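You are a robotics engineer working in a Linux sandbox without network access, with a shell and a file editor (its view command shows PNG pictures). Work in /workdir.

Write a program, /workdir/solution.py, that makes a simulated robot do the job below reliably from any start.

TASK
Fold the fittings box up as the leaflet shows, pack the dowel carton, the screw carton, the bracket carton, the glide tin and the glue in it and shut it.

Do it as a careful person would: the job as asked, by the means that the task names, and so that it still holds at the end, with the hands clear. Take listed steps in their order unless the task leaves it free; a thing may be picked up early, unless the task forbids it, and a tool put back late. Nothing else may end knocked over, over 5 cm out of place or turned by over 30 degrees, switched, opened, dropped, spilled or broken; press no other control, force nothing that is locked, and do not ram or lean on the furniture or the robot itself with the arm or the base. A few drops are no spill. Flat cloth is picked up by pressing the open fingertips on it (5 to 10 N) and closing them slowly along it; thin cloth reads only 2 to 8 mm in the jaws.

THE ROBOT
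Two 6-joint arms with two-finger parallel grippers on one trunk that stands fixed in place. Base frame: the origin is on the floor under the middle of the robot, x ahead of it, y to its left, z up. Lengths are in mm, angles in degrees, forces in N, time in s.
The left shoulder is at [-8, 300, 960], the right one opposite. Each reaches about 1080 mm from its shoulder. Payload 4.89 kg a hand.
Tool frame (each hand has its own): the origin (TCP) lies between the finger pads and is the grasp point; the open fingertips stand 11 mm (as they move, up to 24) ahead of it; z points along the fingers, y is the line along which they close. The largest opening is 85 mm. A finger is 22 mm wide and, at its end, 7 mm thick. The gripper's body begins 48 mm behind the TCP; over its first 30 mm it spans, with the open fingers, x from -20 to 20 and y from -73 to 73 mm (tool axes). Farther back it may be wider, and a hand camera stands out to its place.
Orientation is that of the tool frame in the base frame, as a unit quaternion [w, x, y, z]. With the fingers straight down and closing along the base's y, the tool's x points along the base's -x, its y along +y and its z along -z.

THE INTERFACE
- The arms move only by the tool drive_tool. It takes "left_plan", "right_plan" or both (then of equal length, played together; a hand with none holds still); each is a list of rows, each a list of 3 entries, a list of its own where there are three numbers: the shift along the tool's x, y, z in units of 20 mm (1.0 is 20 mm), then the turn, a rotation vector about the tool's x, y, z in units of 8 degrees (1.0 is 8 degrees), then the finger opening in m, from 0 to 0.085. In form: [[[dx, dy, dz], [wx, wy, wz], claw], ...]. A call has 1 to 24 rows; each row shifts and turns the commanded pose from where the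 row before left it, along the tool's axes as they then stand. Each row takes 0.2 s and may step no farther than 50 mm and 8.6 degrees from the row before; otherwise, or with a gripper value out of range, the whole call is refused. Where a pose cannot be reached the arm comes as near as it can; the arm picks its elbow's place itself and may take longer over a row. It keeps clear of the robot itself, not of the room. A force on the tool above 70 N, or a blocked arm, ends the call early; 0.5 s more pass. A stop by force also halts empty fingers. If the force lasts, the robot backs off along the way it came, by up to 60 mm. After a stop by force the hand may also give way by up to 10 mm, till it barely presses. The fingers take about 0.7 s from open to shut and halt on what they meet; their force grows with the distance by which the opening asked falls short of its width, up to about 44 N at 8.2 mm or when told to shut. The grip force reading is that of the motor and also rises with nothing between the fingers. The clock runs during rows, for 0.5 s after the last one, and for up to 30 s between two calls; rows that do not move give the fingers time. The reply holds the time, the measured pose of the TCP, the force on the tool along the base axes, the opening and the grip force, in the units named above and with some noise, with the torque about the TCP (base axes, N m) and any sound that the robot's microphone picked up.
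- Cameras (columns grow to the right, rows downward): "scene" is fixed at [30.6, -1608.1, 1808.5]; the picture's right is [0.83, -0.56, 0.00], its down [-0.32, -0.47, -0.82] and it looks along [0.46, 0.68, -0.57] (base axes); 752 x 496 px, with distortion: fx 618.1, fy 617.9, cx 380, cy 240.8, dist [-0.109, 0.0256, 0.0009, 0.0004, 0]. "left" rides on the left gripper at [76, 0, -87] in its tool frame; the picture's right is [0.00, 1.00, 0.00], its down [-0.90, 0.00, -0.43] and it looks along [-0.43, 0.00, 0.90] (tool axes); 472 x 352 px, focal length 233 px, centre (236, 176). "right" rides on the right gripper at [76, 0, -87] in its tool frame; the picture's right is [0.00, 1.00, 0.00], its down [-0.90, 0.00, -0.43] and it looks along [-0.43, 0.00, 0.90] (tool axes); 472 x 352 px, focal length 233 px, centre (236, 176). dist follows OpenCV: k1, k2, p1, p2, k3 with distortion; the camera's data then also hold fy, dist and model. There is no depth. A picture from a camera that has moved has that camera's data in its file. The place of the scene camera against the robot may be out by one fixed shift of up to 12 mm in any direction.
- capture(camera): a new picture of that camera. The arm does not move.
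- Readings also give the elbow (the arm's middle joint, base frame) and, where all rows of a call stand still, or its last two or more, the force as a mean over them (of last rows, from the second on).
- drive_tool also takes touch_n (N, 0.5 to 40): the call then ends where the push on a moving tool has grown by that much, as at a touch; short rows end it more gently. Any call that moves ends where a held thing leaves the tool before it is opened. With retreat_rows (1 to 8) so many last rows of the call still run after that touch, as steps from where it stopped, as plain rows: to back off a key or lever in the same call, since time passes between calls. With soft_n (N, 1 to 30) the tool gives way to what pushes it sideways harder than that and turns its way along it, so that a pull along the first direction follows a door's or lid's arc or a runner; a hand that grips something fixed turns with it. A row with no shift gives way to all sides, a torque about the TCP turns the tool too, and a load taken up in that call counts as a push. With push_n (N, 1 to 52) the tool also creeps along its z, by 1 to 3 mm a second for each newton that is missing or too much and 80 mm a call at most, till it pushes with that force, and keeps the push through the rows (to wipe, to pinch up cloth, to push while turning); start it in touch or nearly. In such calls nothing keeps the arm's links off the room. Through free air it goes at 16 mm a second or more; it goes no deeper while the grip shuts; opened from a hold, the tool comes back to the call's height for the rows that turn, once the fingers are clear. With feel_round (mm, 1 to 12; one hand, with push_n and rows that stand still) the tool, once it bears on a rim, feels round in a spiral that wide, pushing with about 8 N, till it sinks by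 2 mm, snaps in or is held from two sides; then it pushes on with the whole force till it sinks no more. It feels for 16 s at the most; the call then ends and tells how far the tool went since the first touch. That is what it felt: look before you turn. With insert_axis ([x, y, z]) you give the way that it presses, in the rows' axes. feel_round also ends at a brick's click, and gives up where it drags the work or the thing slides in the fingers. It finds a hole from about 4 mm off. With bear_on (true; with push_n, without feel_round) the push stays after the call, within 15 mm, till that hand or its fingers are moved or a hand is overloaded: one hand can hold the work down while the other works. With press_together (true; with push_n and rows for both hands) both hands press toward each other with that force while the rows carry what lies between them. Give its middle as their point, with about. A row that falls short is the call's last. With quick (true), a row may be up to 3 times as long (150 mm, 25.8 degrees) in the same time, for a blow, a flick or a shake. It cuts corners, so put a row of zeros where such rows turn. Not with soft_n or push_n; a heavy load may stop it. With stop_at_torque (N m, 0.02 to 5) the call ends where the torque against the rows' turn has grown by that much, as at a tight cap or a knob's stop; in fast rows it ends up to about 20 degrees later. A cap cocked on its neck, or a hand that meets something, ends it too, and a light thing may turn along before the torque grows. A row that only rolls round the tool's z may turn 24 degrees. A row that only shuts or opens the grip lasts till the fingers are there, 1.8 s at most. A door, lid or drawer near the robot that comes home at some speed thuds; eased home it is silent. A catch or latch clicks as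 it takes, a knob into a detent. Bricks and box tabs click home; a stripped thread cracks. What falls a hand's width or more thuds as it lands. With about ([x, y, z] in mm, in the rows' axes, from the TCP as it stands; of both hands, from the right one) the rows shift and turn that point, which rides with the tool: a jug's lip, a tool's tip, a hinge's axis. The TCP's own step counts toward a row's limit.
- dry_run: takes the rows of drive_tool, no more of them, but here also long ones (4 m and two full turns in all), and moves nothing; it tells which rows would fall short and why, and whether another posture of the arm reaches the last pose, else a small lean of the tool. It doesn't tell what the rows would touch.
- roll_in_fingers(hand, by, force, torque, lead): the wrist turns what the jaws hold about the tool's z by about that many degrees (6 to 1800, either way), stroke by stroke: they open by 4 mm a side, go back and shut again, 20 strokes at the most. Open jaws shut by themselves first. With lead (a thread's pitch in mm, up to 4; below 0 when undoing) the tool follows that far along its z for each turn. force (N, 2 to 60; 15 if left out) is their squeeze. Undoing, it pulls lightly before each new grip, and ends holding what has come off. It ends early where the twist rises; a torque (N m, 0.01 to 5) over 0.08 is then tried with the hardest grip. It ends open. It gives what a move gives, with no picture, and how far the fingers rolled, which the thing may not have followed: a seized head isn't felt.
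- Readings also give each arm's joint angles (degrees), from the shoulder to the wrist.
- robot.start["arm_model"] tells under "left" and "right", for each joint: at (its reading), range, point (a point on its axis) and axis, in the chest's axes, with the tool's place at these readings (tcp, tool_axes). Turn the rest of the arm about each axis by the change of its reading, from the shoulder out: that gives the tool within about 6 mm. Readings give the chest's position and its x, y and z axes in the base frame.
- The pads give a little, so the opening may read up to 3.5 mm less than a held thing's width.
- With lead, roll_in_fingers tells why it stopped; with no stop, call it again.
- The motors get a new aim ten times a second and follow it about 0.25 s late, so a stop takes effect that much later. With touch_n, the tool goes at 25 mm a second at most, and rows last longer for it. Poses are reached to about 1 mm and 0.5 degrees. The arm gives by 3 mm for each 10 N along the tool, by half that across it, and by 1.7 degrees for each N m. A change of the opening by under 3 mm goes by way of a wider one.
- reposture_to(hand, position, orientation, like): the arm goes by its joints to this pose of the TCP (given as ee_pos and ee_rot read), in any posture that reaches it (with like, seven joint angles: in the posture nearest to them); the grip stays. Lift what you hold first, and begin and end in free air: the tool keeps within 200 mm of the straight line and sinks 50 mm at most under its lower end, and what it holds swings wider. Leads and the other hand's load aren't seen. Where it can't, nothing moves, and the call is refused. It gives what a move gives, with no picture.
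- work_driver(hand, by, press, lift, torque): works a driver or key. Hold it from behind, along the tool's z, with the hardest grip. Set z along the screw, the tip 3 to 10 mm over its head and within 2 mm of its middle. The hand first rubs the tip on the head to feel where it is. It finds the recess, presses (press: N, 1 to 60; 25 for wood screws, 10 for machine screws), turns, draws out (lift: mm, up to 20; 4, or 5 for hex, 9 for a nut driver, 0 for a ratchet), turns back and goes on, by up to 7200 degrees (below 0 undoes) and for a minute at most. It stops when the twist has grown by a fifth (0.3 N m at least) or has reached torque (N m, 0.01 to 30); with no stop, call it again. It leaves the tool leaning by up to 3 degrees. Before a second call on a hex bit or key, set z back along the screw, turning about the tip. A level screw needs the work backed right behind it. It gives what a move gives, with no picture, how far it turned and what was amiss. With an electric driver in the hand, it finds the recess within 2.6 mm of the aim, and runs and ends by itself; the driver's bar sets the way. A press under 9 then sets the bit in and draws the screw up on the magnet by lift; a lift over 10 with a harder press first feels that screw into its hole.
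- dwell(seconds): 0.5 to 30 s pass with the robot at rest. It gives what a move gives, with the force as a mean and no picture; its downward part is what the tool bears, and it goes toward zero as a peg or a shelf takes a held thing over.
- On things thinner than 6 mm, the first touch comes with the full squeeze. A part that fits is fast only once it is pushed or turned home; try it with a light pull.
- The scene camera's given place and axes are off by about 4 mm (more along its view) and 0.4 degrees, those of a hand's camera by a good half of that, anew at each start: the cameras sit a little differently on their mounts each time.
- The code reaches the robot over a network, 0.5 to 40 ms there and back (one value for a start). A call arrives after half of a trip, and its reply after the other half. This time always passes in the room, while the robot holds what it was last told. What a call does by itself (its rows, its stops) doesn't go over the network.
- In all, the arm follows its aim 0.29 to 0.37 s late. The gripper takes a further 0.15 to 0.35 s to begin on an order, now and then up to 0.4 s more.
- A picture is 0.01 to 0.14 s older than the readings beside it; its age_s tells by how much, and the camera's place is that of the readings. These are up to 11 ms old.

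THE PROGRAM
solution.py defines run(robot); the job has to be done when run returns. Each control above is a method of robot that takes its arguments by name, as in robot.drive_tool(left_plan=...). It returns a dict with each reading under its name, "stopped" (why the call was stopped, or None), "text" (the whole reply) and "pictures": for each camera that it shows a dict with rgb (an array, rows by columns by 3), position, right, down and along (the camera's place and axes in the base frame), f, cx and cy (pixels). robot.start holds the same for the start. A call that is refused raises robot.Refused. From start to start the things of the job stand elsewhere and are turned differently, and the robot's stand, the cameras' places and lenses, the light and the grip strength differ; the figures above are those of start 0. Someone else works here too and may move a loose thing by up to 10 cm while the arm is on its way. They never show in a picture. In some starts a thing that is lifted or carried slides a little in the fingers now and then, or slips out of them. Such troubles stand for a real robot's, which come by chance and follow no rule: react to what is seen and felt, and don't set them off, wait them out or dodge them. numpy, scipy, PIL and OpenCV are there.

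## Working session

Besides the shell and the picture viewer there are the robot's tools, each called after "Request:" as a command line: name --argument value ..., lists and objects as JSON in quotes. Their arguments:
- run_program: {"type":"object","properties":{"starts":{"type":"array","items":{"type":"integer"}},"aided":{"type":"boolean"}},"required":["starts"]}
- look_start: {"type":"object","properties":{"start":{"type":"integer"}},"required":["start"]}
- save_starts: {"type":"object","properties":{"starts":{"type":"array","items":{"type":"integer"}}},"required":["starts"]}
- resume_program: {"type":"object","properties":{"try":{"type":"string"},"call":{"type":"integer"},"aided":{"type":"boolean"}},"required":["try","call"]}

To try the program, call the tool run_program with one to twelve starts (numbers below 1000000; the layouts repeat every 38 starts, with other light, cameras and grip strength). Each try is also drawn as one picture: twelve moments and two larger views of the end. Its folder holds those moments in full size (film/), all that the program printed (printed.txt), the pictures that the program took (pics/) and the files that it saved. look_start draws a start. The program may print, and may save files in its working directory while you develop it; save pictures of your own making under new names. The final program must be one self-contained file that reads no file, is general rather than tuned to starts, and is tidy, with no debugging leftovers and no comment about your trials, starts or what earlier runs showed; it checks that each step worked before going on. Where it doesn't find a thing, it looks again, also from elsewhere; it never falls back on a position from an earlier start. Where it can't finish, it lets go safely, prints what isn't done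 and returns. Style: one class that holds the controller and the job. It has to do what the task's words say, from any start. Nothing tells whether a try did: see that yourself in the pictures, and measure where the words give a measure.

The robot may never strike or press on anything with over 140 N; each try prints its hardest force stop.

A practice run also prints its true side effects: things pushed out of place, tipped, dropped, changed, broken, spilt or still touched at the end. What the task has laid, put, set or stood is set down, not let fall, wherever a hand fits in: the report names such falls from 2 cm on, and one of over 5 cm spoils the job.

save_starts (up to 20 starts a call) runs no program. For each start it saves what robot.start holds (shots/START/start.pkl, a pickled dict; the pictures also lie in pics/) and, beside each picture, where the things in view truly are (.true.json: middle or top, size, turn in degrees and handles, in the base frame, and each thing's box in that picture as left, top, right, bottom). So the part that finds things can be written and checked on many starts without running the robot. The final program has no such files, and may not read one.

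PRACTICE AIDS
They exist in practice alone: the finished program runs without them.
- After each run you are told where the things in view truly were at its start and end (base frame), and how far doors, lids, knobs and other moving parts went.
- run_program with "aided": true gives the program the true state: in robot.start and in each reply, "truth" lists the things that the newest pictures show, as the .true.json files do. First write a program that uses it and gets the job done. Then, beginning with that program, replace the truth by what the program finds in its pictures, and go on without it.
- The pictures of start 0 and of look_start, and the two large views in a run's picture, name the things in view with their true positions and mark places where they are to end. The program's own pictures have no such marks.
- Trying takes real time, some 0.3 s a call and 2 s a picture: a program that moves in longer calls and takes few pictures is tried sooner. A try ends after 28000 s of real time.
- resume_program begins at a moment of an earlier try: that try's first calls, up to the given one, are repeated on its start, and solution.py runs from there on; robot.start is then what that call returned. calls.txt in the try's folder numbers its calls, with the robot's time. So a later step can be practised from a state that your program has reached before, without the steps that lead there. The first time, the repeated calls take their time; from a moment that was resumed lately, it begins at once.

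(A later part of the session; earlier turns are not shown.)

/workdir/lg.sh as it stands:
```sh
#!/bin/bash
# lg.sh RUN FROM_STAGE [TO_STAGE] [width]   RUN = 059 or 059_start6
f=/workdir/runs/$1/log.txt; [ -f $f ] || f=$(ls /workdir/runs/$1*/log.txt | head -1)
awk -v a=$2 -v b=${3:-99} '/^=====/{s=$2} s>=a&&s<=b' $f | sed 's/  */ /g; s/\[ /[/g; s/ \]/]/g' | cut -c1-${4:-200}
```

```bash
cd /workdir; ls; cat mk.sh; wc -l src/*; ls -d runs* tries* 2>/dev/null | head
```

```text
__pycache__
base.py
dev.py
devtail.py
ed.py
geo.py
kin.py
l7.sh
lg.sh
lg2.sh
mk.sh
ov.py
pics
pm.py
runs
shots
solution.py
src
src_v1
src_v2
start0
ta.py
tc.py
tl.py
tl2.py
tp.py
tv.py
tv2.py
v
#!/bin/bash
# mk.sh clean | mk.sh [last stage] [resume state]
cd /workdir; cat src/p[0-9]_*.py > solution.py
if [ "$1" != clean ]; then cat devtail.py >> solution.py; echo "TEST='''$3'''" >> solution.py; echo "LAST=${1:-99}; RESUME='$(eval ls -d /workdir/runs/$2 2>/dev/null | tr '\n' ' ')'" >> solution.py; fi
python3 -m py_compile solution.py && (python3 -m pyflakes solution.py 2>/dev/null; wc -l solution.py)
  309 src/p0_head.py
  167 src/p1_motion.py
  357 src/p2_vision.py
  120 src/p3_plan.py
  329 src/p4_items.py
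  468 src/p5_fold.py
 1750 total
runs
```

```bash
cd /workdir; cat src/p0_head.py src/p1_motion.py
```

```text
"""Fold the fittings box, pack the five fittings into it and shut it.

Lengths are in mm and angles in degrees. Box axes: the origin lies on the table under the
middle of the floor panel, X runs along the hinge of the lid, Y toward the lid, Z up.
"""
import re

import cv2
import numpy as np
from scipy.optimize import least_squares
from scipy.spatial.transform import Rotation

HANDS = ('left', 'right')
EX, EY, UP = np.eye(3)
TABLE = 740.0
CARD = 3.0
ARM_FOOT = {'left': np.array([60.0, 420.0]), 'right': np.array([60.0, -420.0])}
FINGERS_DOWN = np.diag([-1.0, 1.0, -1.0])

# Colours as (log red/green, log blue/green), measured from the colour of the blue table top.
COLOURS = {'table': (0.0, 0.0), 'card': (0.38, -0.45), 'white': (0.21, -0.2),
           'blue': (-0.2, 0.24), 'green': (-0.2, -0.45), 'red': (1.1, -0.27),
           'orange': (0.95, -0.8), 'yellow': (0.42, -1.4)}

# Colour, size and place in the box (long side along X).
ITEMS = {'bracket carton': ('red', (50, 44, 28), (58, 39)),
         'dowel carton': ('green', (66, 44, 26), (47, -29)),
         'glide tin': ('yellow', (43, 43, 22), (2, 39)),
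         'screw carton': ('blue', (58, 40, 24), (-56, 39)),
         'glue': ('orange', (55, 34, 20), (-42, -29))}
NOZZLE = 25
# How far a carried item can slide down in the fingers before it leaves them.
SAG = 22

# The angles of the creases while the front wall is being locked and while the lid is being shut.
FRONT_STATES = {'flat': {'front wall': 0, 'wall top': 10, 'inner wall': 3},
                'raised': {'front wall': 42, 'wall top': 17, 'inner wall': 6},
                'rolled': {'front wall': 51, 'wall top': 57, 'inner wall': 49},
                'locked': {'front wall': 90, 'wall top': 81, 'inner wall': 98}}
LID_STATES = {'open': {'back wall': 37, 'lid': 21, ('wing', 1): 58, ('wing', -1): 58},
              'tucked': {'back wall': 88, 'lid': 70, ('wing', 1): 88, ('wing', -1): 88}}

# The map of the table: its corner, the side of a cell and the number of cells along x and y.
MAP_CORNER, CELL, MAP_SHAPE = np.array([400.0, -1400.0]), 5.0, (170, 350)
MAP_CELLS = np.dstack([*(MAP_CORNER[:, None, None] + np.indices(MAP_SHAPE) * CELL),
                       np.full(MAP_SHAPE, TABLE)])

# How the flat blank slides: its centre of friction and the radius over which that is spread.
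BLANK_MIDDLE, BLANK_SPREAD = 70j, 165.0
BLANK_RIM = np.array([s * x + 1j * y for s in (1, -1) for x, y in (
    (96, -198), (139, -147), (150, -126), (151, -60), (151, 0), (151, 60), (150, 126), (139, 147),
    (139, 194), (139, 243), (139, 292), (80, 357), (27, 357))])


def mirrored(half):
    return half + [(-x, y) for x, y in half[::-1]]


def box_panels():
    """For each panel: its parent, a point on its crease, the crease's axis, its outline."""
    panels = {
        'floor': (None, (0, 0), (1, 0), mirrored([(101.5, -91.5), (101.5, 91.5)])),
        'front wall': ('floor', (0, -91.5), (-1, 0), mirrored([(101.5, -141.5), (101.5, -91.5)])),
        'wall top': ('front wall', (0, -141.5), (-1, 0), mirrored([(98.5, -148.3), (98.5, -141.5)])),
        'inner wall': ('wall top', (0, -148.3), (-1, 0), mirrored([(96, -196.5), (98.5, -148.3)])),
        'back wall': ('floor', (0, 91.5), (1, 0), mirrored([(101.5, 91.5), (101.5, 141.5)])),
        'lid': ('back wall', (0, 141.5), (1, 0), mirrored([(97.5, 141.5), (97.5, 314.5)])),
        'flap': ('lid', (0, 314.5), (1, 0), mirrored([(92, 314.5), (80, 356.5)]))}
    ear = [(103.8, 88.2), (149, 88.2), (149, 126), (139, 146.7), (103.8, 146.7)]
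    wing = [(97.2, 148.5), (109, 152.5), (123, 165), (139, 193.5), (139, 292), (97.2, 307)]
    for s in (1, -1):
        panels['side', s] = ('floor', (101.5 * s, 0), (0, -s), [
            (101.5 * s, -88.2), (151.4 * s, -88.2), (151.4 * s, 88.2), (101.5 * s, 88.2)])
        panels['front ear', s] = (('side', s), (0, -88.2), (-1, 0), [(s * x, -y) for x, y in ear])
        panels['back ear', s] = (('side', s), (0, 88.2), (1, 0), [(s * x, y) for x, y in ear])
        panels['wing', s] = ('lid', (97.2 * s, 0), (0, -s), [(s * x, y) for x, y in wing])
        panels['tab', s] = ('inner wall', (0, -196.5), (-1, 0), [
            (38 * s, -196.5), (73 * s, -196.5), (72 * s, -199.7), (39 * s, -199.7)])
    return panels


PANELS = box_panels()


def sin(angle):
    return np.sin(np.radians(angle))


def cos(angle):
    return np.cos(np.radians(angle))


def wrap(angle, period=360):
    return (angle + period / 2) % period - period / 2


def unit(v):
    return np.asarray(v, float) / np.linalg.norm(v)


def bearing(v):
    return np.degrees(np.arctan2(v[1], v[0]))


def level(angle):
    return np.array([cos(angle), sin(angle), 0.0])


def spin(vector):
    """The matrix of a rotation vector in degrees."""
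    return cv2.Rodrigues(np.radians(np.asarray(vector, float)))[0]


def frame(z, y):
    """Tool axes with this z, and with y as near to the given one as it can be."""
    z = unit(z)
    y = unit(np.asarray(y, float) - z * (z @ y))
    return np.column_stack([np.cross(y, z), y, z])


def lean(toward, angle, x):
    """Tool axes that point down and by an angle toward a side, with x near the given one."""
    z = np.asarray(toward, float) * sin(angle) - UP * cos(angle)
    return frame(z, np.cross(z, x))


def split_turn(axes):
    """Tool axes as a lean (a level rotation vector) and a heading, in one vector."""
    side = np.cross(-UP, axes[:, 2])
    size = np.linalg.norm(side)
    swing = side / max(size, 1e-12) * np.degrees(np.arctan2(size, -axes[2, 2]))
    return np.array([swing[0], swing[1], bearing(-spin(-swing) @ axes[:, 0])])


def join_turn(turn):
    return spin([turn[0], turn[1], 0]) @ spin(UP * turn[2]) @ FINGERS_DOWN


def other_hand(hand):
    return HANDS[hand == 'left']


def tip_length(opening):
    """How far the fingertips stand ahead of the TCP."""
    return np.sqrt(57.5 ** 2 - (opening / 2 - 5.7) ** 2) - 33


def spare_reach(hand, position, pointing):
    """How much farther out the arm could hold a tool that points this way."""
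    out = position[:2] - ARM_FOOT[hand]
    return (913 + 250 * pointing[:2] @ unit(out) - 130 * (1 + pointing[2])
            - (position[2] - TABLE) ** 2 / 1830 - np.linalg.norm(out))


def within_reach(hand, position, axes):
    """A position in free air, drawn toward the arm if it is too far off."""
    if position[2] < TABLE + 90:
        return position
    inward = unit(np.r_[ARM_FOOT[hand] - position[:2], 0])
    return position + inward * max(0, 6 - spare_reach(hand, position, axes[:, 2]))


def pitched(heading, pitch):
    """Tool axes with the camera behind, seen along a heading, and the fingers leaning ahead."""
    return lean(level(heading), pitch, -level(heading))


def placed(points, pose):
    """Points of a thing at pose (x, y, yaw) on the table, in the base frame."""
    return np.asarray(points, float) @ spin(UP * pose[2]).T + [pose[0], pose[1], TABLE]


def panel_frames(angles):
    """The turn and shift of every panel from where it lies in the flat blank."""
    frames = {None: (np.eye(3), np.zeros(3))}
    for name, (parent, point, axis, _) in PANELS.items():
        turn, shift = frames[parent]
        own, point = spin(np.r_[axis, 0] * angles.get(name, 0)), np.r_[point, CARD / 2]
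        frames[name] = turn @ own, shift + turn @ (point - own @ point)
    return frames


def on_lid(point, wall, lid):
    turn, shift = panel_frames({'back wall': wall, 'lid': lid})['lid']
    return turn @ point + shift


def prism(outline, height):
    return np.array([(x, y, z) for z in (0, height) for x, y in outline], float)


def along_outline(outline, spacing):
    """Points along the edges of an outline, and the direction of the edge at each."""
    points, ways = [], []
    for a, b in zip(np.array(outline, float), np.roll(outline, -1, 0)):
        count = int(round(np.linalg.norm(b - a) / spacing))
        points += [a + (b - a) * (k + 0.5) / count for k in range(count)]
        ways += [unit(b - a)] * count
    return np.array(points), np.array(ways)


def sample(image, pixels):
    """Values of an image between its pixels; zero outside it."""
    pixels = np.asarray(pixels, np.float32)
    grid = pixels.reshape(len(pixels), -1, 2)
    return cv2.remap(image, grid, None, cv2.INTER_LINEAR).reshape(pixels.shape[:-1])


def paint(image, pixels):
    """Fill the convex hull of some points."""
    points = np.clip(pixels * 16, -3e5, 3e5).round().astype(np.int32)
    cv2.fillConvexPoly(image, cv2.convexHull(points), 1, shift=4)


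def distance_from(cells):
    return CELL * np.minimum(cv2.distanceTransform((~cells).astype(np.uint8), cv2.DIST_L2, 5), 200)


def project(view, points):
    seen = (np.asarray(points, float) - view['eye']) @ view['axes']
    return seen[..., :2] / np.maximum(seen[..., 2:], 5) * view['f'] + view['centre']


def backproject(view, pixels, height):
    """The points at a height over the table that pixels show."""
    rays = (pixels - view['centre']) / view['f'] @ view['axes'].T[:2] + view['axes'][:, 2]
    return view['eye'] + rays * (TABLE + height - view['eye'][2]) / np.minimum(rays[..., 2:], -1e-3)


def longest_run(flags):
    """The first and last index of the longest unbroken row of true flags."""
    steps = np.flatnonzero(np.diff(np.r_[0, flags, 0])).reshape(-1, 2)
    return max(steps, key=np.ptp, default=np.array([0, 1])) - (0, 1)


def climb(score, start, steps, rounds=4):
    """A local maximum of score, found with steps that are halved in each round."""
    best, top, steps = np.array(start, float), score(start), np.diag(np.array(steps, float))
    for _ in range(rounds):
        gained = True
        while gained:
            gained = False
            for step in np.vstack([steps, -steps]):
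                value = score(best + step)
                if value > top:
                    best, top, gained = best + step, value, True
        steps /= 2
    return best, top


def edge_pushes():
    """Ways to push the flat blank with two fingertips, as complex numbers in box axes.

    Each has the point between the fingers, the way into the edge, the opening, the centre
    about which the blank then turns, and the turn in radians for each millimetre.
    """
    edges = [(356.5j, -1j, 85, (-48, -24, 0, 24, 48), (-14, -7, 0, 7, 14)),
             (52 + 356.5j, -1j, 40, (0,), (-14, -7))]
    for s in (1, -1):
        edges += [(151.4 * s, -s, 85, (-56, 0, 56), (-14, 0, 14)),
                  (139 * s + 243j, -s, 64, (0,), (-14, 0, 14))]
    pushes = []
    for middle, inward, opening, offsets, slants in edges:
        for offset in offsets:
            for slant in slants:
                force = inward * np.exp(1j * np.radians(slant))
                arm = middle + 1j * inward * offset - BLANK_MIDDLE
                rate = (np.conj(arm) * force).imag / BLANK_SPREAD ** 2 + 1e-7
                pushes.append((middle + 0.55j * inward * offset, inward, opening,
                               BLANK_MIDDLE + 1j * force / rate, rate))
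    return pushes


def pushed(pose, centre, turn):
    """The pose of the blank after it has turned about a centre given in its own axes."""
    shift = np.exp(1j * np.radians(pose[..., 2])) * centre * (1 - np.exp(1j * turn))
    return pose + np.stack(np.broadcast_arrays(shift.real, shift.imag, np.degrees(turn)), -1)


def flat_points(pose, points):
    """Where complex points of the blank lie, for any number of poses."""
    points = pose[..., :1] + 1j * pose[..., 1:2] + np.exp(1j * np.radians(pose[..., 2:])) * points
    return np.stack([points.real, points.imag], -1)


class Trouble(Exception):
    """A step did not work."""


class Slipped(Trouble):
    """A carried item has left the fingers."""


class BoxPacker:
    """The controller of both arms, what the cameras tell, and the job."""

    def __init__(self, robot):
        self.robot = robot
        self.reading = dict(robot.start)
        self.aim = {hand: self.pose(hand) for hand in HANDS}
        self.claw = {hand: min(85.0, self.width(hand)) for hand in HANDS}
        self.table_colour = None
        self.mount_error = np.zeros(6)
        self.box = None
        self.angles = {}
        self.items = {}
        self.holding = None
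        self.clicks = 0
        self.edge = self.leaflet_gap = self.table_gap = None

    # ---------------------------------------------------------------- readings and axes

    def pose(self, hand):
        w, x, y, z = self.reading[hand + '_ee_rot']
        return (np.array(self.reading[hand + '_ee_pos'], float),
                Rotation.from_quat([x, y, z, w]).as_matrix())

    def width(self, hand):
        return self.reading[hand + '_grip_width']

    def force(self, hand):
        return np.array(self.reading[hand + '_wrist_force'])

    def box_axes(self):
        return spin(UP * self.box[2])

    def in_box(self, point):
        return (point - np.r_[self.box[:2], TABLE]) @ self.box_axes()

    def fingertip(self, hand):
        """The point between the fingertips, in box axes."""
        position, axes = self.pose(hand)
        return self.in_box(position + axes[:, 2] * tip_length(self.width(hand)))

    def at(self, point, axes, opening=0):
        """The target that puts the fingertips at a point; point and tool axes in box axes."""
        axes = self.box_axes() @ axes
        return placed(point, self.box) - axes[:, 2] * tip_length(opening), axes, opening

    # ---------------------------------------------------------------- moving

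    def fill_in(self, ways, step, turn):
        """Cut the hands' ways into rows of poses. The wrist never rolls through its back."""
        traces = {hand: [] for hand in ways}
        last = {hand: (*self.aim[hand], self.claw[hand]) for hand in ways}
        for targets in zip(*ways.values()):
            legs, count = {}, 1
            for hand, target in zip(ways, targets):
                target = [old if new is None else new for new, old in zip((*target, None, None, None), last[hand])]
                begin, end = (np.r_[pose[0], split_turn(pose[1])] for pose in (last[hand], target))
                count = max(count, np.linalg.norm(end[:3] - begin[:3]) / step,
                            np.linalg.norm(end[3:] - begin[3:]) / turn)
                legs[hand], last[hand] = (begin, end), target
            for hand, (begin, end) in legs.items():
                for row in np.linspace(begin, end, int(np.ceil(count - 1e-6)) + 1)[1:]:
                    axes = join_turn(row[3:])
                    traces[hand].append((row[:3], axes, last[hand][2]))
        return traces

    def drive(self, ways, step=44, turn=8, **options):
        """Lead hands through targets (position, axes, opening). True if a touch ended it."""
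        while any(ways.values()):
            traces, plans = self.fill_in(ways, step, turn), {}
            for hand, trace in traces.items():
                plans[hand + '_plan'] = []
                for position, axes, opening in trace[:24]:
                    old_position, old_axes = self.aim[hand]
                    twist = np.degrees(Rotation.from_matrix(old_axes.T @ axes).as_rotvec())
                    plans[hand + '_plan'].append([((position - old_position) @ old_axes / 20).tolist(),
                                                  (twist / 8).tolist(), float(opening) / 1000])
                    self.aim[hand], self.claw[hand] = (position, axes), opening
            self.reading = self.robot.drive_tool(**plans, **options)
            self.clicks += self.reading['text'].count('click')
            stopped, done = self.reading['stopped'] or '', 24
            short = 'out of reach' in self.reading['text']
            if stopped or short:
                self.aim.update({hand: self.pose(hand) for hand in ways})
            if 'held thing left' in stopped:
                self.check_hold()
                done = int(re.search(r'row (\d+)', stopped).group(1)) - 1
            elif 'as much as was asked' in stopped:
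                return True
            elif stopped or short:
                raise Trouble(stopped.split(';')[0] or 'a pose was out of reach')
            ways = {hand: trace[done:] for hand, trace in traces.items()}
        return False

    def check_hold(self):
        """Make sure that a carried item is still between the fingers."""
        if self.holding is not None:
            self.wait(1)
            if abs(self.width('right') - self.holding) > 6:
                self.holding = None
                raise Slipped('it slipped out of the fingers')

    def move(self, hand, way, **options):
        return self.drive({hand: way}, **options)

    def shift(self, hand, by, **options):
        return self.move(hand, [(self.aim[hand][0] + by,)], **options)

    def grip(self, hand, opening):
        self.move(hand, [(None, None, opening)] * 3)

    def trace(self, hand, points, axes, opening=0, **options):
        """Lead the fingertips through points, in box axes."""
        return self.move(hand, [self.at(point, axes, opening) for point in points], **options)

    def go(self, hand, way):
        """Move through free air and reckon on from where the hand has truly come to rest."""
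        self.move(hand, way + [()] * 3)
        self.aim[hand] = self.pose(hand)

    def settle(self, hand, target):
        """Go to a target and take out the arm's small error there."""
        self.go(hand, [target])
        if np.linalg.norm(self.aim[hand][0] - target[0]) > 0.7:
            self.go(hand, [target])

    def travel(self, hand, target, height=135):
        """Rise to a height over the table, go across, round the other hand, and come down."""
        start, goal = (np.r_[p[:2], max(p[2], TABLE + height)] for p in (self.aim[hand][0], target[0]))
        way = [(start,), (goal, *target[1:]), (), target]
        other = self.aim[other_hand(hand)][0][:2]
        gaps = np.linalg.norm(np.linspace(start, goal, 20)[:, :2] - other, axis=1)
        if gaps.min() < min(170, gaps[0] - 10, gaps[-1] - 10):
            way.insert(1, (np.r_[other + (0, 175 * np.sign(ARM_FOOT[hand][1])), goal[2]],))
        self.go(hand, [(within_reach(hand, position, axes), axes, opening)
                       for position, axes, opening in self.fill_in({hand: way}, 42, 8)[hand]])

    def rest(self, hand, height=135):
        """Take a hand out of the other one's way."""
        position = (570, 230, 1030) if hand == 'left' else (620, -620, 1030)
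        self.travel(hand, (np.array(position, float), FINGERS_DOWN), height)

    def wait(self, seconds):
        self.reading = self.robot.dwell(seconds=seconds)

    def hold_down(self, hand, x, y, slant, force, aside=0):
        """Pin the card to the table with shut fingers that lean away from their own arm."""
        toward = level((90 if hand == 'left' else -90) - aside)
        axes = lean(toward, slant, -toward)
        self.travel(hand, self.at((x, y, 60), axes))
        self.settle(hand, self.at((x, y, 9 + 11 * sin(slant)), axes))
        if not self.shift(hand, -12 * UP, touch_n=3):
            raise Trouble('the card was not under the fingers')
        self.bear_down(hand, force)

    def bear_down(self, hand, force):
        """Keep pressing straight down, with no sideways push left that would drag the card."""
        options = dict(push_n=force, bear_on=True, insert_axis=(-UP @ self.aim[hand][1]).tolist())
        self.move(hand, [()] * 5, **options)
        sideways = self.force(hand) * (1, 1, 0)
        if np.linalg.norm(sideways) > 4:
            self.move(hand, [(self.aim[hand][0] + sideways / 3.2,)] * 4, **options)

    def lift_off(self, hand):
        position, axes = self.aim[hand]
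        self.move(hand, [(within_reach(hand, position + 110 * UP, axes),)])
        self.aim[hand] = self.pose(hand)

    def withdraw(self, hand):
        """Let go of the card, wherever the hand has stopped, and rise."""
        self.aim[hand] = self.pose(hand)
        if self.width(hand) > 1:
            self.grip(hand, min(85, self.width(hand) + 14))
        self.lift_off(hand)

    def skim(self, hand, target, spare=0):
        """Bring fingertips from a target 5 mm over the table down to brush it, or its level."""
        self.settle(hand, target)
        touched = self.shift(hand, -6.5 * UP, touch_n=2)
        sunk = target[0][2] - self.pose(hand)[0][2]
        if touched and sunk < 2.7:
            raise Trouble('the fingers came down on the card instead of beside it')
        self.shift(hand, UP * (spare + (-0.7 if touched and sunk < 5.6 else sunk - 4.9)))
```

```bash
cd /workdir; cat src/p5_fold.py
```

```text
    # ---------------------------------------------------------------- folding

    def meet_edge(self, hand, outward, force):
        """Press the fingers on an edge. Gives where they met it and how much farther they aim."""
        inward = -self.box_axes() @ outward
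        met = self.shift(hand, 14 * inward, touch_n=6)
        point, extra = self.fingertip(hand), 0.0
        for _ in range(4):
            push = -self.force(hand) @ inward
            if not met or push > force - 3:
                break
            step = min(3.5, (force - push) / 3.6)
            self.shift(hand, step * inward)
            extra += step
        return point, extra

    def raise_panel(self, name, first, second, depth, axes, bend, dwell):
        """Lift a flat panel by its edge, get beneath it and bend it past where it is to stay.

        First and second are two points on its crease, one for each of the two strokes.
        """
        hand, half = 'right', 11
        axis = PANELS[name][2]
        out, first, second = np.array([-axis[1], axis[0], 0.0]), np.r_[first, 0.0], np.r_[second, 0.0]
        low = 7.5 * abs(axes[2, 1]) + half * abs(axes[2, 0])
        beside = out * (depth + half + 6)
        self.travel(hand, self.at(first + beside + 40 * UP, axes), 125)
        for spare in (0, 1.5, 0.7):
            self.skim(hand, self.at(first + beside + (5 + low) * UP, axes), spare)
            point, extra = self.meet_edge(hand, out, 13)
            radius, floor = (point - first) @ out - half - extra, point[2]
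            if self.angles.get(name, 0) > 20:
                break
            self.trace(hand, [first + out * (half + radius * cos(a)) + UP * (floor + radius * sin(a))
                              for a in range(4, 33, 4)], axes, step=6)
            lifted = self.force(hand) @ self.box_axes() @ out > 4
            self.trace(hand, [first + beside + 14 * UP], axes, step=15)
            if lifted:
                break
        self.trace(hand, [second + beside + (floor + 2) * UP], axes, step=15)
        point, extra = self.meet_edge(hand, out, 9)
        second += out * np.clip((point - second) @ out - half - depth * cos(7), -2.5, 2.5)
        sweep = []
        for a in np.r_[14:bend:8, bend]:
            if a <= 90:
                reach = depth * cos(a) + 1.5 * sin(a) - extra * (1 - a / 90)
                height = max(point[2], min(point[2] + depth * (sin(a) - sin(7)),
                                           floor + depth * sin(a) - 5 - 4 * a / 90))
            else:
                reach = (depth - 9) * cos(a) + 1.5 * sin(a)
                height = floor + 1.5 + (depth - 9) * sin(a) - 1.5 * cos(a)
            sweep.append(second + out * (reach + half) + UP * height)
        self.trace(hand, sweep + sweep[-1:] * 2, axes, step=9)
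        if bend > 140:
            tip = self.fingertip(hand)
            wanted = CARD - (half - (tip - second) @ out) * sin(bend) / cos(bend)
            self.shift(hand, UP * np.clip(wanted - tip[2], -9, 2))
        self.wait(dwell)
        bent = np.linalg.norm(self.force(hand)) > 1.8
        self.trace(hand, sweep[:4:-1][2::2] + [second + out * (depth + 5) + 100 * UP], axes, step=15)
        if not bent:
            raise Trouble('the panel got away from the fingers')

    def outward_lean(self, hand, x, y):
        """Upright tool axes, in box axes, or leaning outward if the point is far off."""
        out = placed((x, y, 0), self.box)[:2] - ARM_FOOT[hand]
        return lean(unit(np.r_[out, 0]) @ self.box_axes(),
                    np.clip((np.linalg.norm(out) - 885) / 4.2, 0, 24), EX)

    def bend_ear(self, hand, name, axes, side, start, bend, dwell=0):
        """Swing an ear inward with the side of the shut fingers."""
        s, end = name[1], EY if name[0] == 'back ear' else -EY
        up_side, inward = np.array([s * cos(side), 0, sin(side)]), np.array([-s * sin(side), 0, cos(side)])
        root, sweep = np.array([101.5 * s, 0, 1.5]) + 88.2 * end + 26 * up_side, []
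        for a in np.r_[start:bend:12, bend]:
            along = end * cos(a) + inward * sin(a)
            behind = unit((end * sin(a) - inward * cos(a)) * (1, 1, 0))
            point = root + 38 * along + behind * (1.5 + np.abs(behind @ axes[:, :2]) @ (11, 7.5))
            sweep.append(np.r_[point[:2], 8 + 11 * np.hypot(*axes[:2, 2]) + max(3, 38 * along[2])])
        self.travel(hand, self.at(np.r_[sweep[0][:2], 62], axes), 105)
        if self.trace(hand, sweep[:1], axes, touch_n=5) and self.fingertip(hand)[2] > sweep[0][2] + 8:
            raise Trouble('the fingers came down on the ear instead of beside it')
        self.trace(hand, sweep + sweep[-1:] * (2 + 5 * dwell), axes, step=10)
        back = sweep[::-1][1:7]
        self.trace(hand, back + [np.r_[back[-1][:2], 85]], axes, step=15)

    def fold_panels(self, what, rests, holder, hold, work, look):
        """Fold panels while the other hand holds the box, till each is seen to stay up."""
        least = {name: min(0, 2 * self.angles.setdefault(name, 0)) for name in rests}
        for tries_left in (3, 2, 1, 0):
            todo = [name for name in rests if self.angles[name] < rests[name] - 22]
            if not todo:
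                self.angles.update(rests)
                return
            if not tries_left:
                raise Trouble(f'the {what} would not stay up')
            self.make_way(*(('right', 330) if holder == 'left' else ('left', -340)))
            self.hold_down(holder, *hold)
            for name in todo:
                try:
                    work(name)
                    self.angles[name] = rests[name]
                except Trouble:
                    self.withdraw(other_hand(holder))
            self.lift_off(holder)
            views = look()
            self.angles.update({name: self.measure_angle(views, name, least[name]) for name in todo})

    def make_way(self, hand, y):
        """Wait above the table beyond an end of the box."""
        self.travel(hand, (placed((20, y, 170), self.box), FINGERS_DOWN, 0))

    def look_at_tray(self, y=0, **options):
        self.make_way('left', y - 350)
        return self.inspect(0, y, 300, **options)

    def state_among(self, states):
        """The name of the shape that the box was last seen in."""
        return min(states, key=lambda state: sum(abs(angle - self.angles.get(name, 0))
                                                 for name, angle in states[state].items()))

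    def fold_sides(self):
        def work(name):
            x = 101.5 * name[1]
            self.raise_panel(name, (x, -20), (x, 25), 50, self.outward_lean('right', 1.7 * x, 0),
                             157.5 - name[1], 8)

        self.angles.update({(ear, s): -20 for ear in ('front ear', 'back ear') for s in (1, -1)})
        self.fold_panels('sides', {('side', -1): 90, ('side', 1): 90}, 'left', (0, -55, 12, 45), work,
                         self.look_at_tray)

    def fold_back_ears(self):
        self.fold_panels('back ears', {('back ear', 1): 74, ('back ear', -1): 74}, 'left', (0, -55, 12, 25),
                         lambda name: self.bend_ear('right', name, lean(EY, 0, EX), 88, -50, 150),
                         self.look_at_tray)

    def fold_front_ears(self):
        def work(name):
            self.bend_ear('left', name, self.outward_lean('left', 140 * name[1], -110), 88, -50, 158, 1)

        self.angles.update({('side', s): 86 for s in (1, -1)})
        self.fold_panels('front ears', {('front ear', -1): 84, ('front ear', 1): 84}, 'right',
                         (0, 35, 22, 25), work, self.look_at_tray)

    def at_hem(self, y, z, slant=0, opening=0):
        """The left hand's target with the tip of its outer finger at a point before the box."""
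        return self.at((0, y + opening / 2 * cos(slant), z + opening / 2 * sin(slant)),
                       lean(EY, slant, EX), opening)

    def raise_front_wall(self):
        """Lift the inner wall's edge, grip it and swing the front wall up. False if not gripped."""
        hand, hem = 'left', self.at_hem

        def swung(angle, opening=0):
            bent, held = 65 + 0.36 * angle, 38 - angle / 16
            point = (0, -91.5 - 50 * cos(angle) - held * cos(bent), 1.5 + 47.5 * sin(angle) + held * sin(bent))
            return self.at(point, lean(EY, 90 - bent, EX), opening)

        self.travel(hand, hem(-204, 40, 7, 60), 110)
        for _ in range(3):
            self.skim(hand, hem(-204, 5, 7, 60))
            self.shift(hand, 14 * self.box_axes()[:, 1], touch_n=7)
            _, edge, floor = self.fingertip(hand) - (0, 30 * cos(7), 30 * sin(7))
            radius = -149 - edge
            self.shift(hand, 4 * self.box_axes()[:, 1])
            self.move(hand, [hem(-145 - radius * cos(a), floor + radius * sin(a), 7, 60)
                             for a in range(0, 57, 4)], step=5)
            lifted = self.force(hand) @ self.box_axes()[:, 1] < -4
            self.move(hand, [hem(-204, 28, 7, 60), hem(-204, 3 if lifted else 8, 7, 60)], step=10)
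            if lifted:
                break
        self.move(hand, [hem(-145 - 51 * cos(a) - 1.5 * sin(a), max(3, 51 * sin(a) - 14), 7, 60)
                         for a in range(16, 66, 6)], step=6)
        self.move(hand, [hem(-163, 35, 15, 40), hem(-162, 35, 25, 20)] + [swung(0)] * 4)
        if not 1.2 < self.width(hand) < 6:
            self.move(hand, [swung(0, 40)] * 3 + [hem(-215, 45, 7, 60)])
            return False
        self.move(hand, [swung(angle) for angle in range(0, 92, 7)])
        self.move(hand, [swung(91, 30)] * 3 + [self.at((0, -125, z), lean(EY, 0, EX), 30) for z in (90, 115)])
        return True

    def crease_wall_top(self, steep):
        """Push the front wall upright and press on the wall top, too narrow to be creased otherwise."""
        hand, hem = 'left', self.at_hem
        way = ([(-140, 64, 30), (-100, 66, 20), (-85, 66, 5), (-81, 62), (-83, 55)] if steep
               else [(-150, 44, 30), (-101, 53, 30), (-95, 57, 15), (-86, 57)])
        self.travel(hand, hem(-195, 60, 30), 135)
        for _ in range(2):
            self.move(hand, [hem(*point) for point in way], step=8, turn=4)
            self.move(hand, [hem(way[-1][0] - 1, 35)] * 16, step=4)
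            flat = self.fingertip(hand)[2] < 53
            self.move(hand, [hem(-90, 64), hem(-150, 85, 15), hem(-195, 60, 30)])
            if flat:
                return

    def straddle_front_wall(self):
        """Push the front wall upright with one finger while the other one gets over the inner wall."""
        self.move('left', [self.at_hem(*point) for point in (
            (-190, 42, 35, 38), (-150, 40, 35, 38), (-98, 42, 35, 38), (-97, 43, 18, 38))], step=8, turn=4)
        self.move('left', [self.at_hem(-96, 44, 0, 38)], step=8, turn=4)

    def squeeze_front_wall(self):
        """Push the inner wall down and squeeze it till its tabs click into the floor."""
        def squeeze(*points):
            for y, z, opening in points:
                self.move(hand, [self.at_hem(y, z, 0, opening)] * 3, step=8)
                if self.force(hand)[2] > 30 or self.width(hand) > max(opening, 20) + 9:
                    raise Trouble('the inner wall is blocked')

        hand = 'left'
        squeeze((-96, 38, 38), (-95, 30, 38), (-94, 22, 34), (-94, 12, 34))
        for _ in range(3):
            squeeze((-94, 4.5, 30), (-94, 4.5, 25), (-93, 5, 17), (-91, 6.5, 9), (-88, 8, 0))
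            if self.width(hand) > 11.5:
                squeeze((-88, 12, 0))
            if self.width(hand) < 11.5:
                break
        if self.clicks < 2 and self.width(hand) < 11.5:
            squeeze((-95, 10, 14), (-95, 26, 14), (-90.5, 26, 5))
            if self.clicks < 2:
                self.move(hand, [self.at_hem(-90.5, 9, 0, 5)] * 6, step=4)
        self.grip(hand, 30)
        self.move(hand, [self.at_hem(-103, z, 0, 30) for z in (30, 100)])

    def fold_front(self):
        """The front wall is locked when both tabs were heard and it is seen to stay shut."""
        for tries_left in range(4, -1, -1):
            state = self.state_among(FRONT_STATES)
            if state != 'locked':
                self.clicks = 0
            self.hold_down('right', 0, 35, 22, 40)
            try:
                if state != 'flat' or self.raise_front_wall():
                    self.crease_wall_top(steep=state in ('flat', 'raised'))
                    self.straddle_front_wall()
                    self.squeeze_front_wall()
            except Trouble:
                self.withdraw('left')
            self.lift_off('right')
            self.look_at_tray(shapes=FRONT_STATES.values())
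            if self.state_among(FRONT_STATES) == 'locked' and (self.clicks >= 2 or not tries_left):
                self.angles.update({(part, s): 89.5 for part in ('side', 'front ear') for s in (1, -1)})
                return
        raise Trouble('the front wall would not lock')

    def slide_tray(self, pose):
        """Take the box by its front wall, or by a side if that is too far off, and slide it."""
        point, axes, thickness = np.array([0, -88, 22]), lean(EY, 0, EX), 9
        if spare_reach('left', placed(point + 70 * UP, self.box), -UP) < 5:
            point, axes, thickness = np.array([101.5, 10, 36]), lean(-EY, 15, EY), 3
        self.rest('right', 300)
        self.travel('left', self.at(point + 40 * UP, axes, 30), 125)
        self.move('left', [self.at(point, axes, 30)], touch_n=8)
        self.grip('left', 0)
        if abs(self.width('left') - thickness) < 2.5:
            self.note_box(pose)
            self.move('left', [self.at(point, axes)], step=10, turn=5)
        self.grip('left', 30)
        self.lift_off('left')

    def place_tray(self, pose, look):
        """Slide the box to a pose, unless it is seen to be there."""
        for tries_left in (3, 2, 1, 0):
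            if np.linalg.norm((self.box - pose)[:2]) < 15 and abs(wrap(self.box[2] - pose[2])) < 5:
                return
            if not tries_left:
                raise Trouble('the box could not be slid to where it is needed')
            self.slide_tray(pose)
            look()

    def crease_lid(self):
        """Bend the flap well past upright and the wings less far, so that they stay springy."""
        def look():
            return self.look_at_tray(140) + self.inspect(-170, 200, 260)

        def work(name):
            if name == 'flap':
                self.raise_panel(name, (-20, 314.5), (20, 314.5), 42, lean(EY, 0, EY), 169, 8)
            else:
                x = 97.2 * name[1]
                self.raise_panel(name, (x, 240), (x, 270), 42, lean(EY, 0, EX), 113, 0.5)

        self.place_tray((self.work_pose()[0], -70, 180), lambda: self.look_at_tray(140))
        self.fold_panels('flap and wings', {'flap': 101, ('wing', -1): 57, ('wing', 1): 57}, 'left',
                         (0, 200, 22, 45), work, look)

    def raise_back_wall(self):
        """Take the lid by a wing, crease it and the back wall, and leave both leaning back."""
        def swung(wall, lid, opening=0, out=0, up=0):
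            pull = max(0, wall - 55) / 10
            return self.at(on_lid((97.2 + out, 235 + pull, 15 + up), wall, lid),
                           lean(EY, wall + lid - 48, -EY), opening)

        self.travel('right', swung(0, 0, 50, 8, 70), 140)
        self.move('right', [swung(0, 0, 50, 8), swung(0, 0, 30)] + [swung(0, 0)] * 4)
        if not 1.2 < self.width('right') < 6:
            raise Trouble('the wing is not between the fingers')
        self.move('right', [swung(0, lid) for lid in range(0, 61, 5)]
                  + [swung(wall, 60 - 0.62 * wall) for wall in range(3, 94, 6)])
        self.wait(4)
        self.move('right', [swung(wall, 40 - 0.4 * wall) for wall in (80, 70, 60, 50, 45)])
        self.move('right', [swung(45, 22, 44, 8)] * 3 + [swung(45, 22, 44, 8, 60)])
        self.trace('right', [(60, 150, 300)], lean(EY, 0, -EY), 44)

    def fold_back(self):
        for _ in range(3):
            self.hold_down('left', -38, -30, 24, 30, 30)
            for s in (1, -1):
                if self.angles['back ear', s] < 80:
                    self.bend_ear('right', ('back ear', s), lean(-EY, 12, EX), 89, 50, 160, 2)
                    self.angles['back ear', s] = 88
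            try:
                self.raise_back_wall()
            except Trouble:
                self.withdraw('right')
            self.lift_off('left')
            self.make_way('left', -340)
            views = self.inspect(0, 40, 320, 0, 6, ({'back wall': 0, 'lid': 0}, LID_STATES['open']))
            if self.angles['back wall'] and self.measure_angle(views, 'back wall') > 23:
                return
        raise Trouble('the back wall could not be raised')

    def turn_tray(self):
        """Turn the box so that its lid is toward the robot and out of the items' way."""
        def look():
            self.rest('left', 260)
            self.inspect(-20, -10, 300, 90, 6)

        farther = np.clip(self.edge - 620, 0, 20)
        self.place_tray((725 + farther, -70 + 1.5 * farther, 90), look)

    # ---------------------------------------------------------------- shutting

    def behind_lid(self, wall, lid, x, up=135, gap=0):
        """The right hand's target with one finger behind the lid and one round a wing at x."""
        slope = max(140, wall + lid)
        along, inner = np.array([0, cos(slope), sin(slope)]), np.array([0, -sin(slope), cos(slope)])
        pointing, opening = inner * cos(20) + EX * sin(20), 85
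        finger = on_lid((x + opening * cos(20), 141.5 + up, gap), wall, lid)
        return self.at(finger + (inner * sin(20) - EX * cos(20)) * opening / 2,
                       frame(pointing, np.cross(pointing, -along)), opening)

    def beside_wing(self, wall, lid, x, up=135):
        """The left hand's target with its shut fingers against the other wing at x."""
        slope = max(135, wall + lid)
        along, inner = np.array([0, cos(slope), sin(slope)]), np.array([0, -sin(slope), cos(slope)])
        pointing = inner * cos(25) - EX * sin(25)
        return self.at(on_lid((x + 7.5 * cos(25), 137.5 + up, 30), wall, lid), frame(pointing, np.cross(pointing, -along)))

    def tuck_wings(self):
        """Raise the lid, pinch its wings in and lead them down between the sides."""
        def both(stroke, limit=130, **options):
            return self.drive({'left': [left(*point) for point in stroke],
                               'right': [right(a, b, -min(x, limit), up) for a, b, x, up in stroke]}, **options)

        right, left = self.behind_lid, self.beside_wing
        wall, lid = self.angles['back wall'], self.angles['lid']
        behind = right(wall - 5, lid - 7, -130, 155, -22)
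        approach = [(placed(point, self.box), *behind[1:]) for point in ((-220, 150, 230), (-200, 255, 215))]
        raising = [right(a, max(23, lid), -130, np.interp(a, (45, 80), (155, 130)))
                   for a in np.linspace(wall, 80, 8)]
        pinch = [(86, max(26, lid), x, 126) for x in (160, 135, 125, 115, 105, 93.5, 93.5)]
        lower = [(87, angle, 93.5, np.interp(angle, (28, 45), (126, 136)))
                 for angle in np.linspace(pinch[0][1] + 4, 70, 9)]
        self.travel('right', approach[0], 230)
        self.move('right', [approach[1], behind])
        self.travel('left', left(88, 25, 190))
        self.move('right', raising, step=20)
        both(pinch)
        if both(lower, touch_n=20):
            both(pinch[::-1], step=15)
            self.move('right', raising[::-1] + [behind] + approach[::-1], step=20)
        else:
            both([(87, 70, x, 136) for x in (110, 130)], 110)
            self.move('right', [right(87, 70, -110, gap=-gap) for gap in (5, 10, 20, 40)])
        self.shift('left', self.box_axes() @ (80, 0, 45))
        self.rest('left', 200)

    def press_lid(self):
        """Press the lid home with one finger. True if it went down level with the walls."""
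        axes = lean(-EY, 10, EY)
        self.travel('right', self.at((0, -21, 125), axes), 190)
        blocked = self.trace('right', [(0, y, z) for y, z in (
            (-23, 104), (-25, 98), (-28, 88), (-32, 70), (-35, 58), (-36, 50))], axes, touch_n=12)
        down = self.fingertip('right')[2] < 55 and self.force('right')[2] > 0.8
        if down and not blocked:
            self.wait(5)
        self.shift('right', 90 * UP)
        return down

    def lid_is_tucked(self):
        """Whether the lid hides the items and no wing stands out."""
        views = self.inspect(-20, -10, 300, 90, 6, LID_STATES.values())
        inside = self.in_tray(backproject(views[-1], views[-1]['pixels'], 25))
        hidden = sum(views[-1][colour][inside].sum() for colour in ('green', 'yellow')) < 150
        self.angles.update(LID_STATES['tucked' if hidden else 'open'])
        return self.locate(views, 6) and hidden and all(
            self.measure_angle(views, ('wing', s), 40) > 69 for s in (1, -1))

    def shut(self):
        for tries_left in (3, 2, 1, 0):
            if self.lid_is_tucked():
                break
            if not tries_left:
                raise Trouble('the wings would not go into the box')
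            self.turn_tray()
            self.angles.update(LID_STATES['open'])
            self.tuck_wings()
        for _ in range(3):
            down = self.press_lid()
            self.angles.update({'back wall': 90, 'lid': 90 if down else 70})
            views = self.inspect(-130, 60, 160, 90)
            if down and self.measure_angle(views, 'lid', 60) > 83:
                return
        raise Trouble('the lid would not stay shut')

    # ---------------------------------------------------------------- the job

    def let_go(self):
        """Set down what is held, open the fingers and take both hands away."""
        for hand in ('right', 'left', 'right'):
            try:
                self.aim[hand] = self.pose(hand)
                if hand == 'right' and self.holding is not None:
                    self.holding = None
                    self.shift(hand, UP * (TABLE + 15 - self.aim[hand][0][2]), touch_n=3)
                if self.width(hand) > 1:
                    self.grip(hand, min(85, self.width(hand) + 14))
                self.rest(hand, 280)
            except (Trouble, self.robot.Refused) as trouble:
                print(f'The {hand} hand could not be taken away: {trouble}.')

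    def steps(self):
        return [('find the box and the fittings', self.survey),
                ('put the fittings aside', self.clear_table),
                ('bring the blank before both hands', self.bring_blank),
                ('measure the blank', self.calibrate),
                ('raise the sides', self.fold_sides),
                ('turn the back ears in', self.fold_back_ears),
                ('turn the front ears in', self.fold_front_ears),
                ('raise and lock the front wall', self.fold_front),
                ('crease the flap and the wings', self.crease_lid),
                ('raise the back wall', self.fold_back),
                ('turn the box', self.turn_tray),
                ('pack the fittings', self.pack),
                ('shut the box', self.shut)]

    def run(self):
        """Take the steps in order. After a mishap, let go, look at the box and take the step again."""
        steps, mishaps = self.steps(), 0
        while steps and mishaps < 4:
            try:
                if mishaps and self.angles:
                    self.inspect(0, 0, 320, 180 - self.box[2])
                while steps:
                    steps[0][1]()
                    steps.pop(0)
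            except (Trouble, self.robot.Refused) as trouble:
                print(f'Could not {steps[0][0]}: {trouble}.')
                mishaps += 1
            self.let_go()
        print('Not done: ' + '; '.join(label for label, _ in steps) + '.' if steps
              else 'The box is folded, packed and shut.')


def run(robot):
    BoxPacker(robot).run()
```

```bash
cd /workdir; ./mk.sh 99; cat devtail.py; cat l7.sh lg2.sh
```

```text
1828 solution.py


# ======== development harness (not part of the final program) ========
import pickle, sys, traceback, os, glob
np.set_printoptions(precision=1, suppress=True, linewidth=250)
SH={'right side':'Rs','left side':'Ls','right front ear':'Rfe','left front ear':'Lfe','right back ear':'Rbe','left back ear':'Lbe','front wall':'fw','wall top':'wt','inner wall':'iw','back wall':'bw','lid':'lid','lid flap':'flap','right lid wing':'Rw','left lid wing':'Lw'}
LOW={'drive','move','shift','grip','trace','travel','settle','wait','call','wrapped','<lambda>','<listcomp>','run','look','<genexpr>'}
class Spy:
    def __init__(s,robot):
        s.robot=robot; s.start=robot.start; s.Refused=robot.Refused; s.n=0; s.b=None; s.f=open('log.txt','w'); s.truth={}; s.pics=[]
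    def say(s,*a): print(*a,file=s.f,flush=True)
    def __getattr__(s,name):
        def call(**kw):
            r=getattr(s.robot,name)(**kw); s.n+=1; b=s.b
            who=[f.name for f in traceback.extract_stack() if f.filename.endswith('solution.py') and f.name not in LOW][-2:]
            T={t['name']:t for t in r.get('truth',[])}; s.truth.update(T)
            if name=='capture':
                c=kw['camera']; s.pics.append(dict(n=s.n,who=who,camera=c,pic=r['pictures'][c],claw=b.claw.get(c),truth=T,box=b.box,maps=(b.edge,b.table_gap,b.leaflet_gap),angles=dict(b.angles),err=b.mount_error.copy(),tc=b.table_colour))
                s.say(s.n,'LOOK',c,*who); return r
            old=b.reading; b.reading=r; x=''
            for h in HANDS:
                if h+'_plan' in kw or name=='dwell':
                    if b.box is None: x+=f" {h[0].upper()} tcp{b.pose(h)[0]}"
                    else: x+=f" {h[0].upper()}{b.fingertip(h)} F{b.force(h)@b.box_axes()} w{b.width(h):.1f}"
                elif b.box is not None and np.linalg.norm(b.force(h))>8: x+=f" ({h[0]}{(b.force(h)@b.box_axes()).round().astype(int)}z{b.fingertip(h)[2]:.1f})"
            b.reading=old
            if r['stopped'] and 'as much as was asked' not in r['stopped']: open('stops.txt','a').write(f"--- {s.n}\n{r['text']}\n")
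            a=' '.join(f"{v}{T['fittings box '+k]['now']:.0f}" for k,v in SH.items() if 'fittings box '+k in T and abs(T['fittings box '+k]['now'])>1.5)
            t=T.get('fittings box'); st=(r['stopped'] or '')
            st='TOUCH' if 'as much as was asked' in st else st[:70]
            ex=[l.strip()[:150] for l in r['text'].split('\n') if 'heard' in l or 'out of reach' in l]
            s.say(s.n,f"{r['time']:.0f}s",'/'.join(who),x,'|',t and '%.0f %.0f %.0f'%(*t['centre'][:2],t['yaw']%360) or '',a,st,*ex)
            return r
        return call
def run(robot):
    spy=Spy(robot); b=BoxPacker(spy); spy.b=b; first=0
    steps=b.steps()
    if robot.start['time']>1:
        def when(f):
            n=pickle.load(open(f,'rb'))['n']
            return abs(robot.start['time']-min([float(l.split()[1]) for l in open(os.path.dirname(f)+'/calls.txt') if l.split()[0]==str(n)]+[1e9]))
        f=min(RESUME.split(),key=when); print(f[14:])
        st=pickle.load(open(f,'rb')); first=st.pop('stage'); spy.n=st.pop('n'); b.__dict__.update(st)
        b.mount_error,b.table_colour=[x['right'] if isinstance(x,dict) else x for x in (b.mount_error,b.table_colour)]
        b.wait(.5); b.aim={h:b.pose(h) for h in HANDS}
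    def hook(name,fmt):
        f=getattr(b,name)
        def wrapped(*a,**k):
            r=f(*a,**k); spy.say('   =',name,fmt(r,*a)); return r
        setattr(b,name,wrapped)
    def boxerr():
        t=spy.truth.get('fittings box')
        return f"{b.box}"+(f" err{np.r_[b.box[:2]-t['centre'][:2],wrap(b.box[2]-t['yaw'])]}" if t else '')
    def itemerr(r,v,n):
        if not r: return n+' none'
        t=spy.truth.get(n); m=r['pose'][:2]+level(r['pose'][2])[:2]*12.5*(n=='glue')
        return f"{n} {r['pose']} {r['size']} m{r['match']:.2f}"+(f" err{np.r_[m-t['centre'][:2],wrap(r['pose'][2]-t['yaw'],180)]}" if t else '')
    hook('locate',lambda r,*a:f'{r} '+boxerr()); hook('fit_box',lambda r,*a:f'n={r[2]} '+' '.join(f'{k}:{v:.0f}' for k,v in r[1].items() if abs(v-a[2][k])>2.5))
    hook('measure_angle',lambda r,v,n,*a:f'{n} {r}'); hook('find_item',itemerr)
    hook('plan_pushes',lambda r,*a:[(np.round(p[0]),p[2],round(1/p[4]),L) for p,L in r]); hook('parking_spots',lambda r:np.array(r).tolist())
    hook('map_table',lambda r,*a:b.edge)
    def stage(i,label,f):
        def go():
            pickle.dump({**{k:v for k,v in b.__dict__.items() if k not in('robot','reading','aim') and not callable(v)},'stage':i,'n':spy.n},open(f'state{i}.pkl','wb'))
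            spy.say('=====',i,label,'call',spy.n); print(f"[{i}:{spy.n}@{b.reading['time']:.0f}s]",end=' ')
            if i>LAST: raise SystemExit
            f()
            if i==3: spy.say('   mount',b.mount_error,boxerr())
        return label,go
    b.steps=lambda:[stage(i,*s) for i,s in enumerate(steps)][first:]
    try:
        if TEST: exec(TEST,{**globals(),'b':b,'spy':spy})
        else: b.run()
    except SystemExit: pass
    except Exception: traceback.print_exc(file=sys.stdout)
    finally: pickle.dump(spy.pics,open('pics.pkl','wb'))
./lg2.sh $1 7 7 300 | grep "roll_inner\|crease_wall\|straddle\|squeeze\|lock_front\|withdraw\|swung\|raise_front_wall L" | sed -E 's/ (Rbe|Lbe)[0-9]+//g; s/fold_front.//; s/\| 7.. -1.. 1[78].//; s/\(r[^)]*\)//; s/(squeeze_front_wall.squeeze|lock_front_wall|<module>.)//; s/SR . \(left hand\): the held.*comman/HELD/; s/L\[[-0-9.]+ /[/; s/F\[[-0-9.]+ /F[/; s/ [0-9]+s / /; s/  +/ /g' | cut -c1-130
#!/bin/bash
./lg.sh $1 $2 ${3:-99} 400 | sed -E 's/(Rs|Ls|Rfe|Lfe|fw)(89|90|91) //g; s/wt(79|80|81) //; s/iw(98|99|100) //; s/stopped in row/SR/; s/work.raise_panel/rp/; s/ w0\.[0-9]//' | cut -c1-${4:-200}
```

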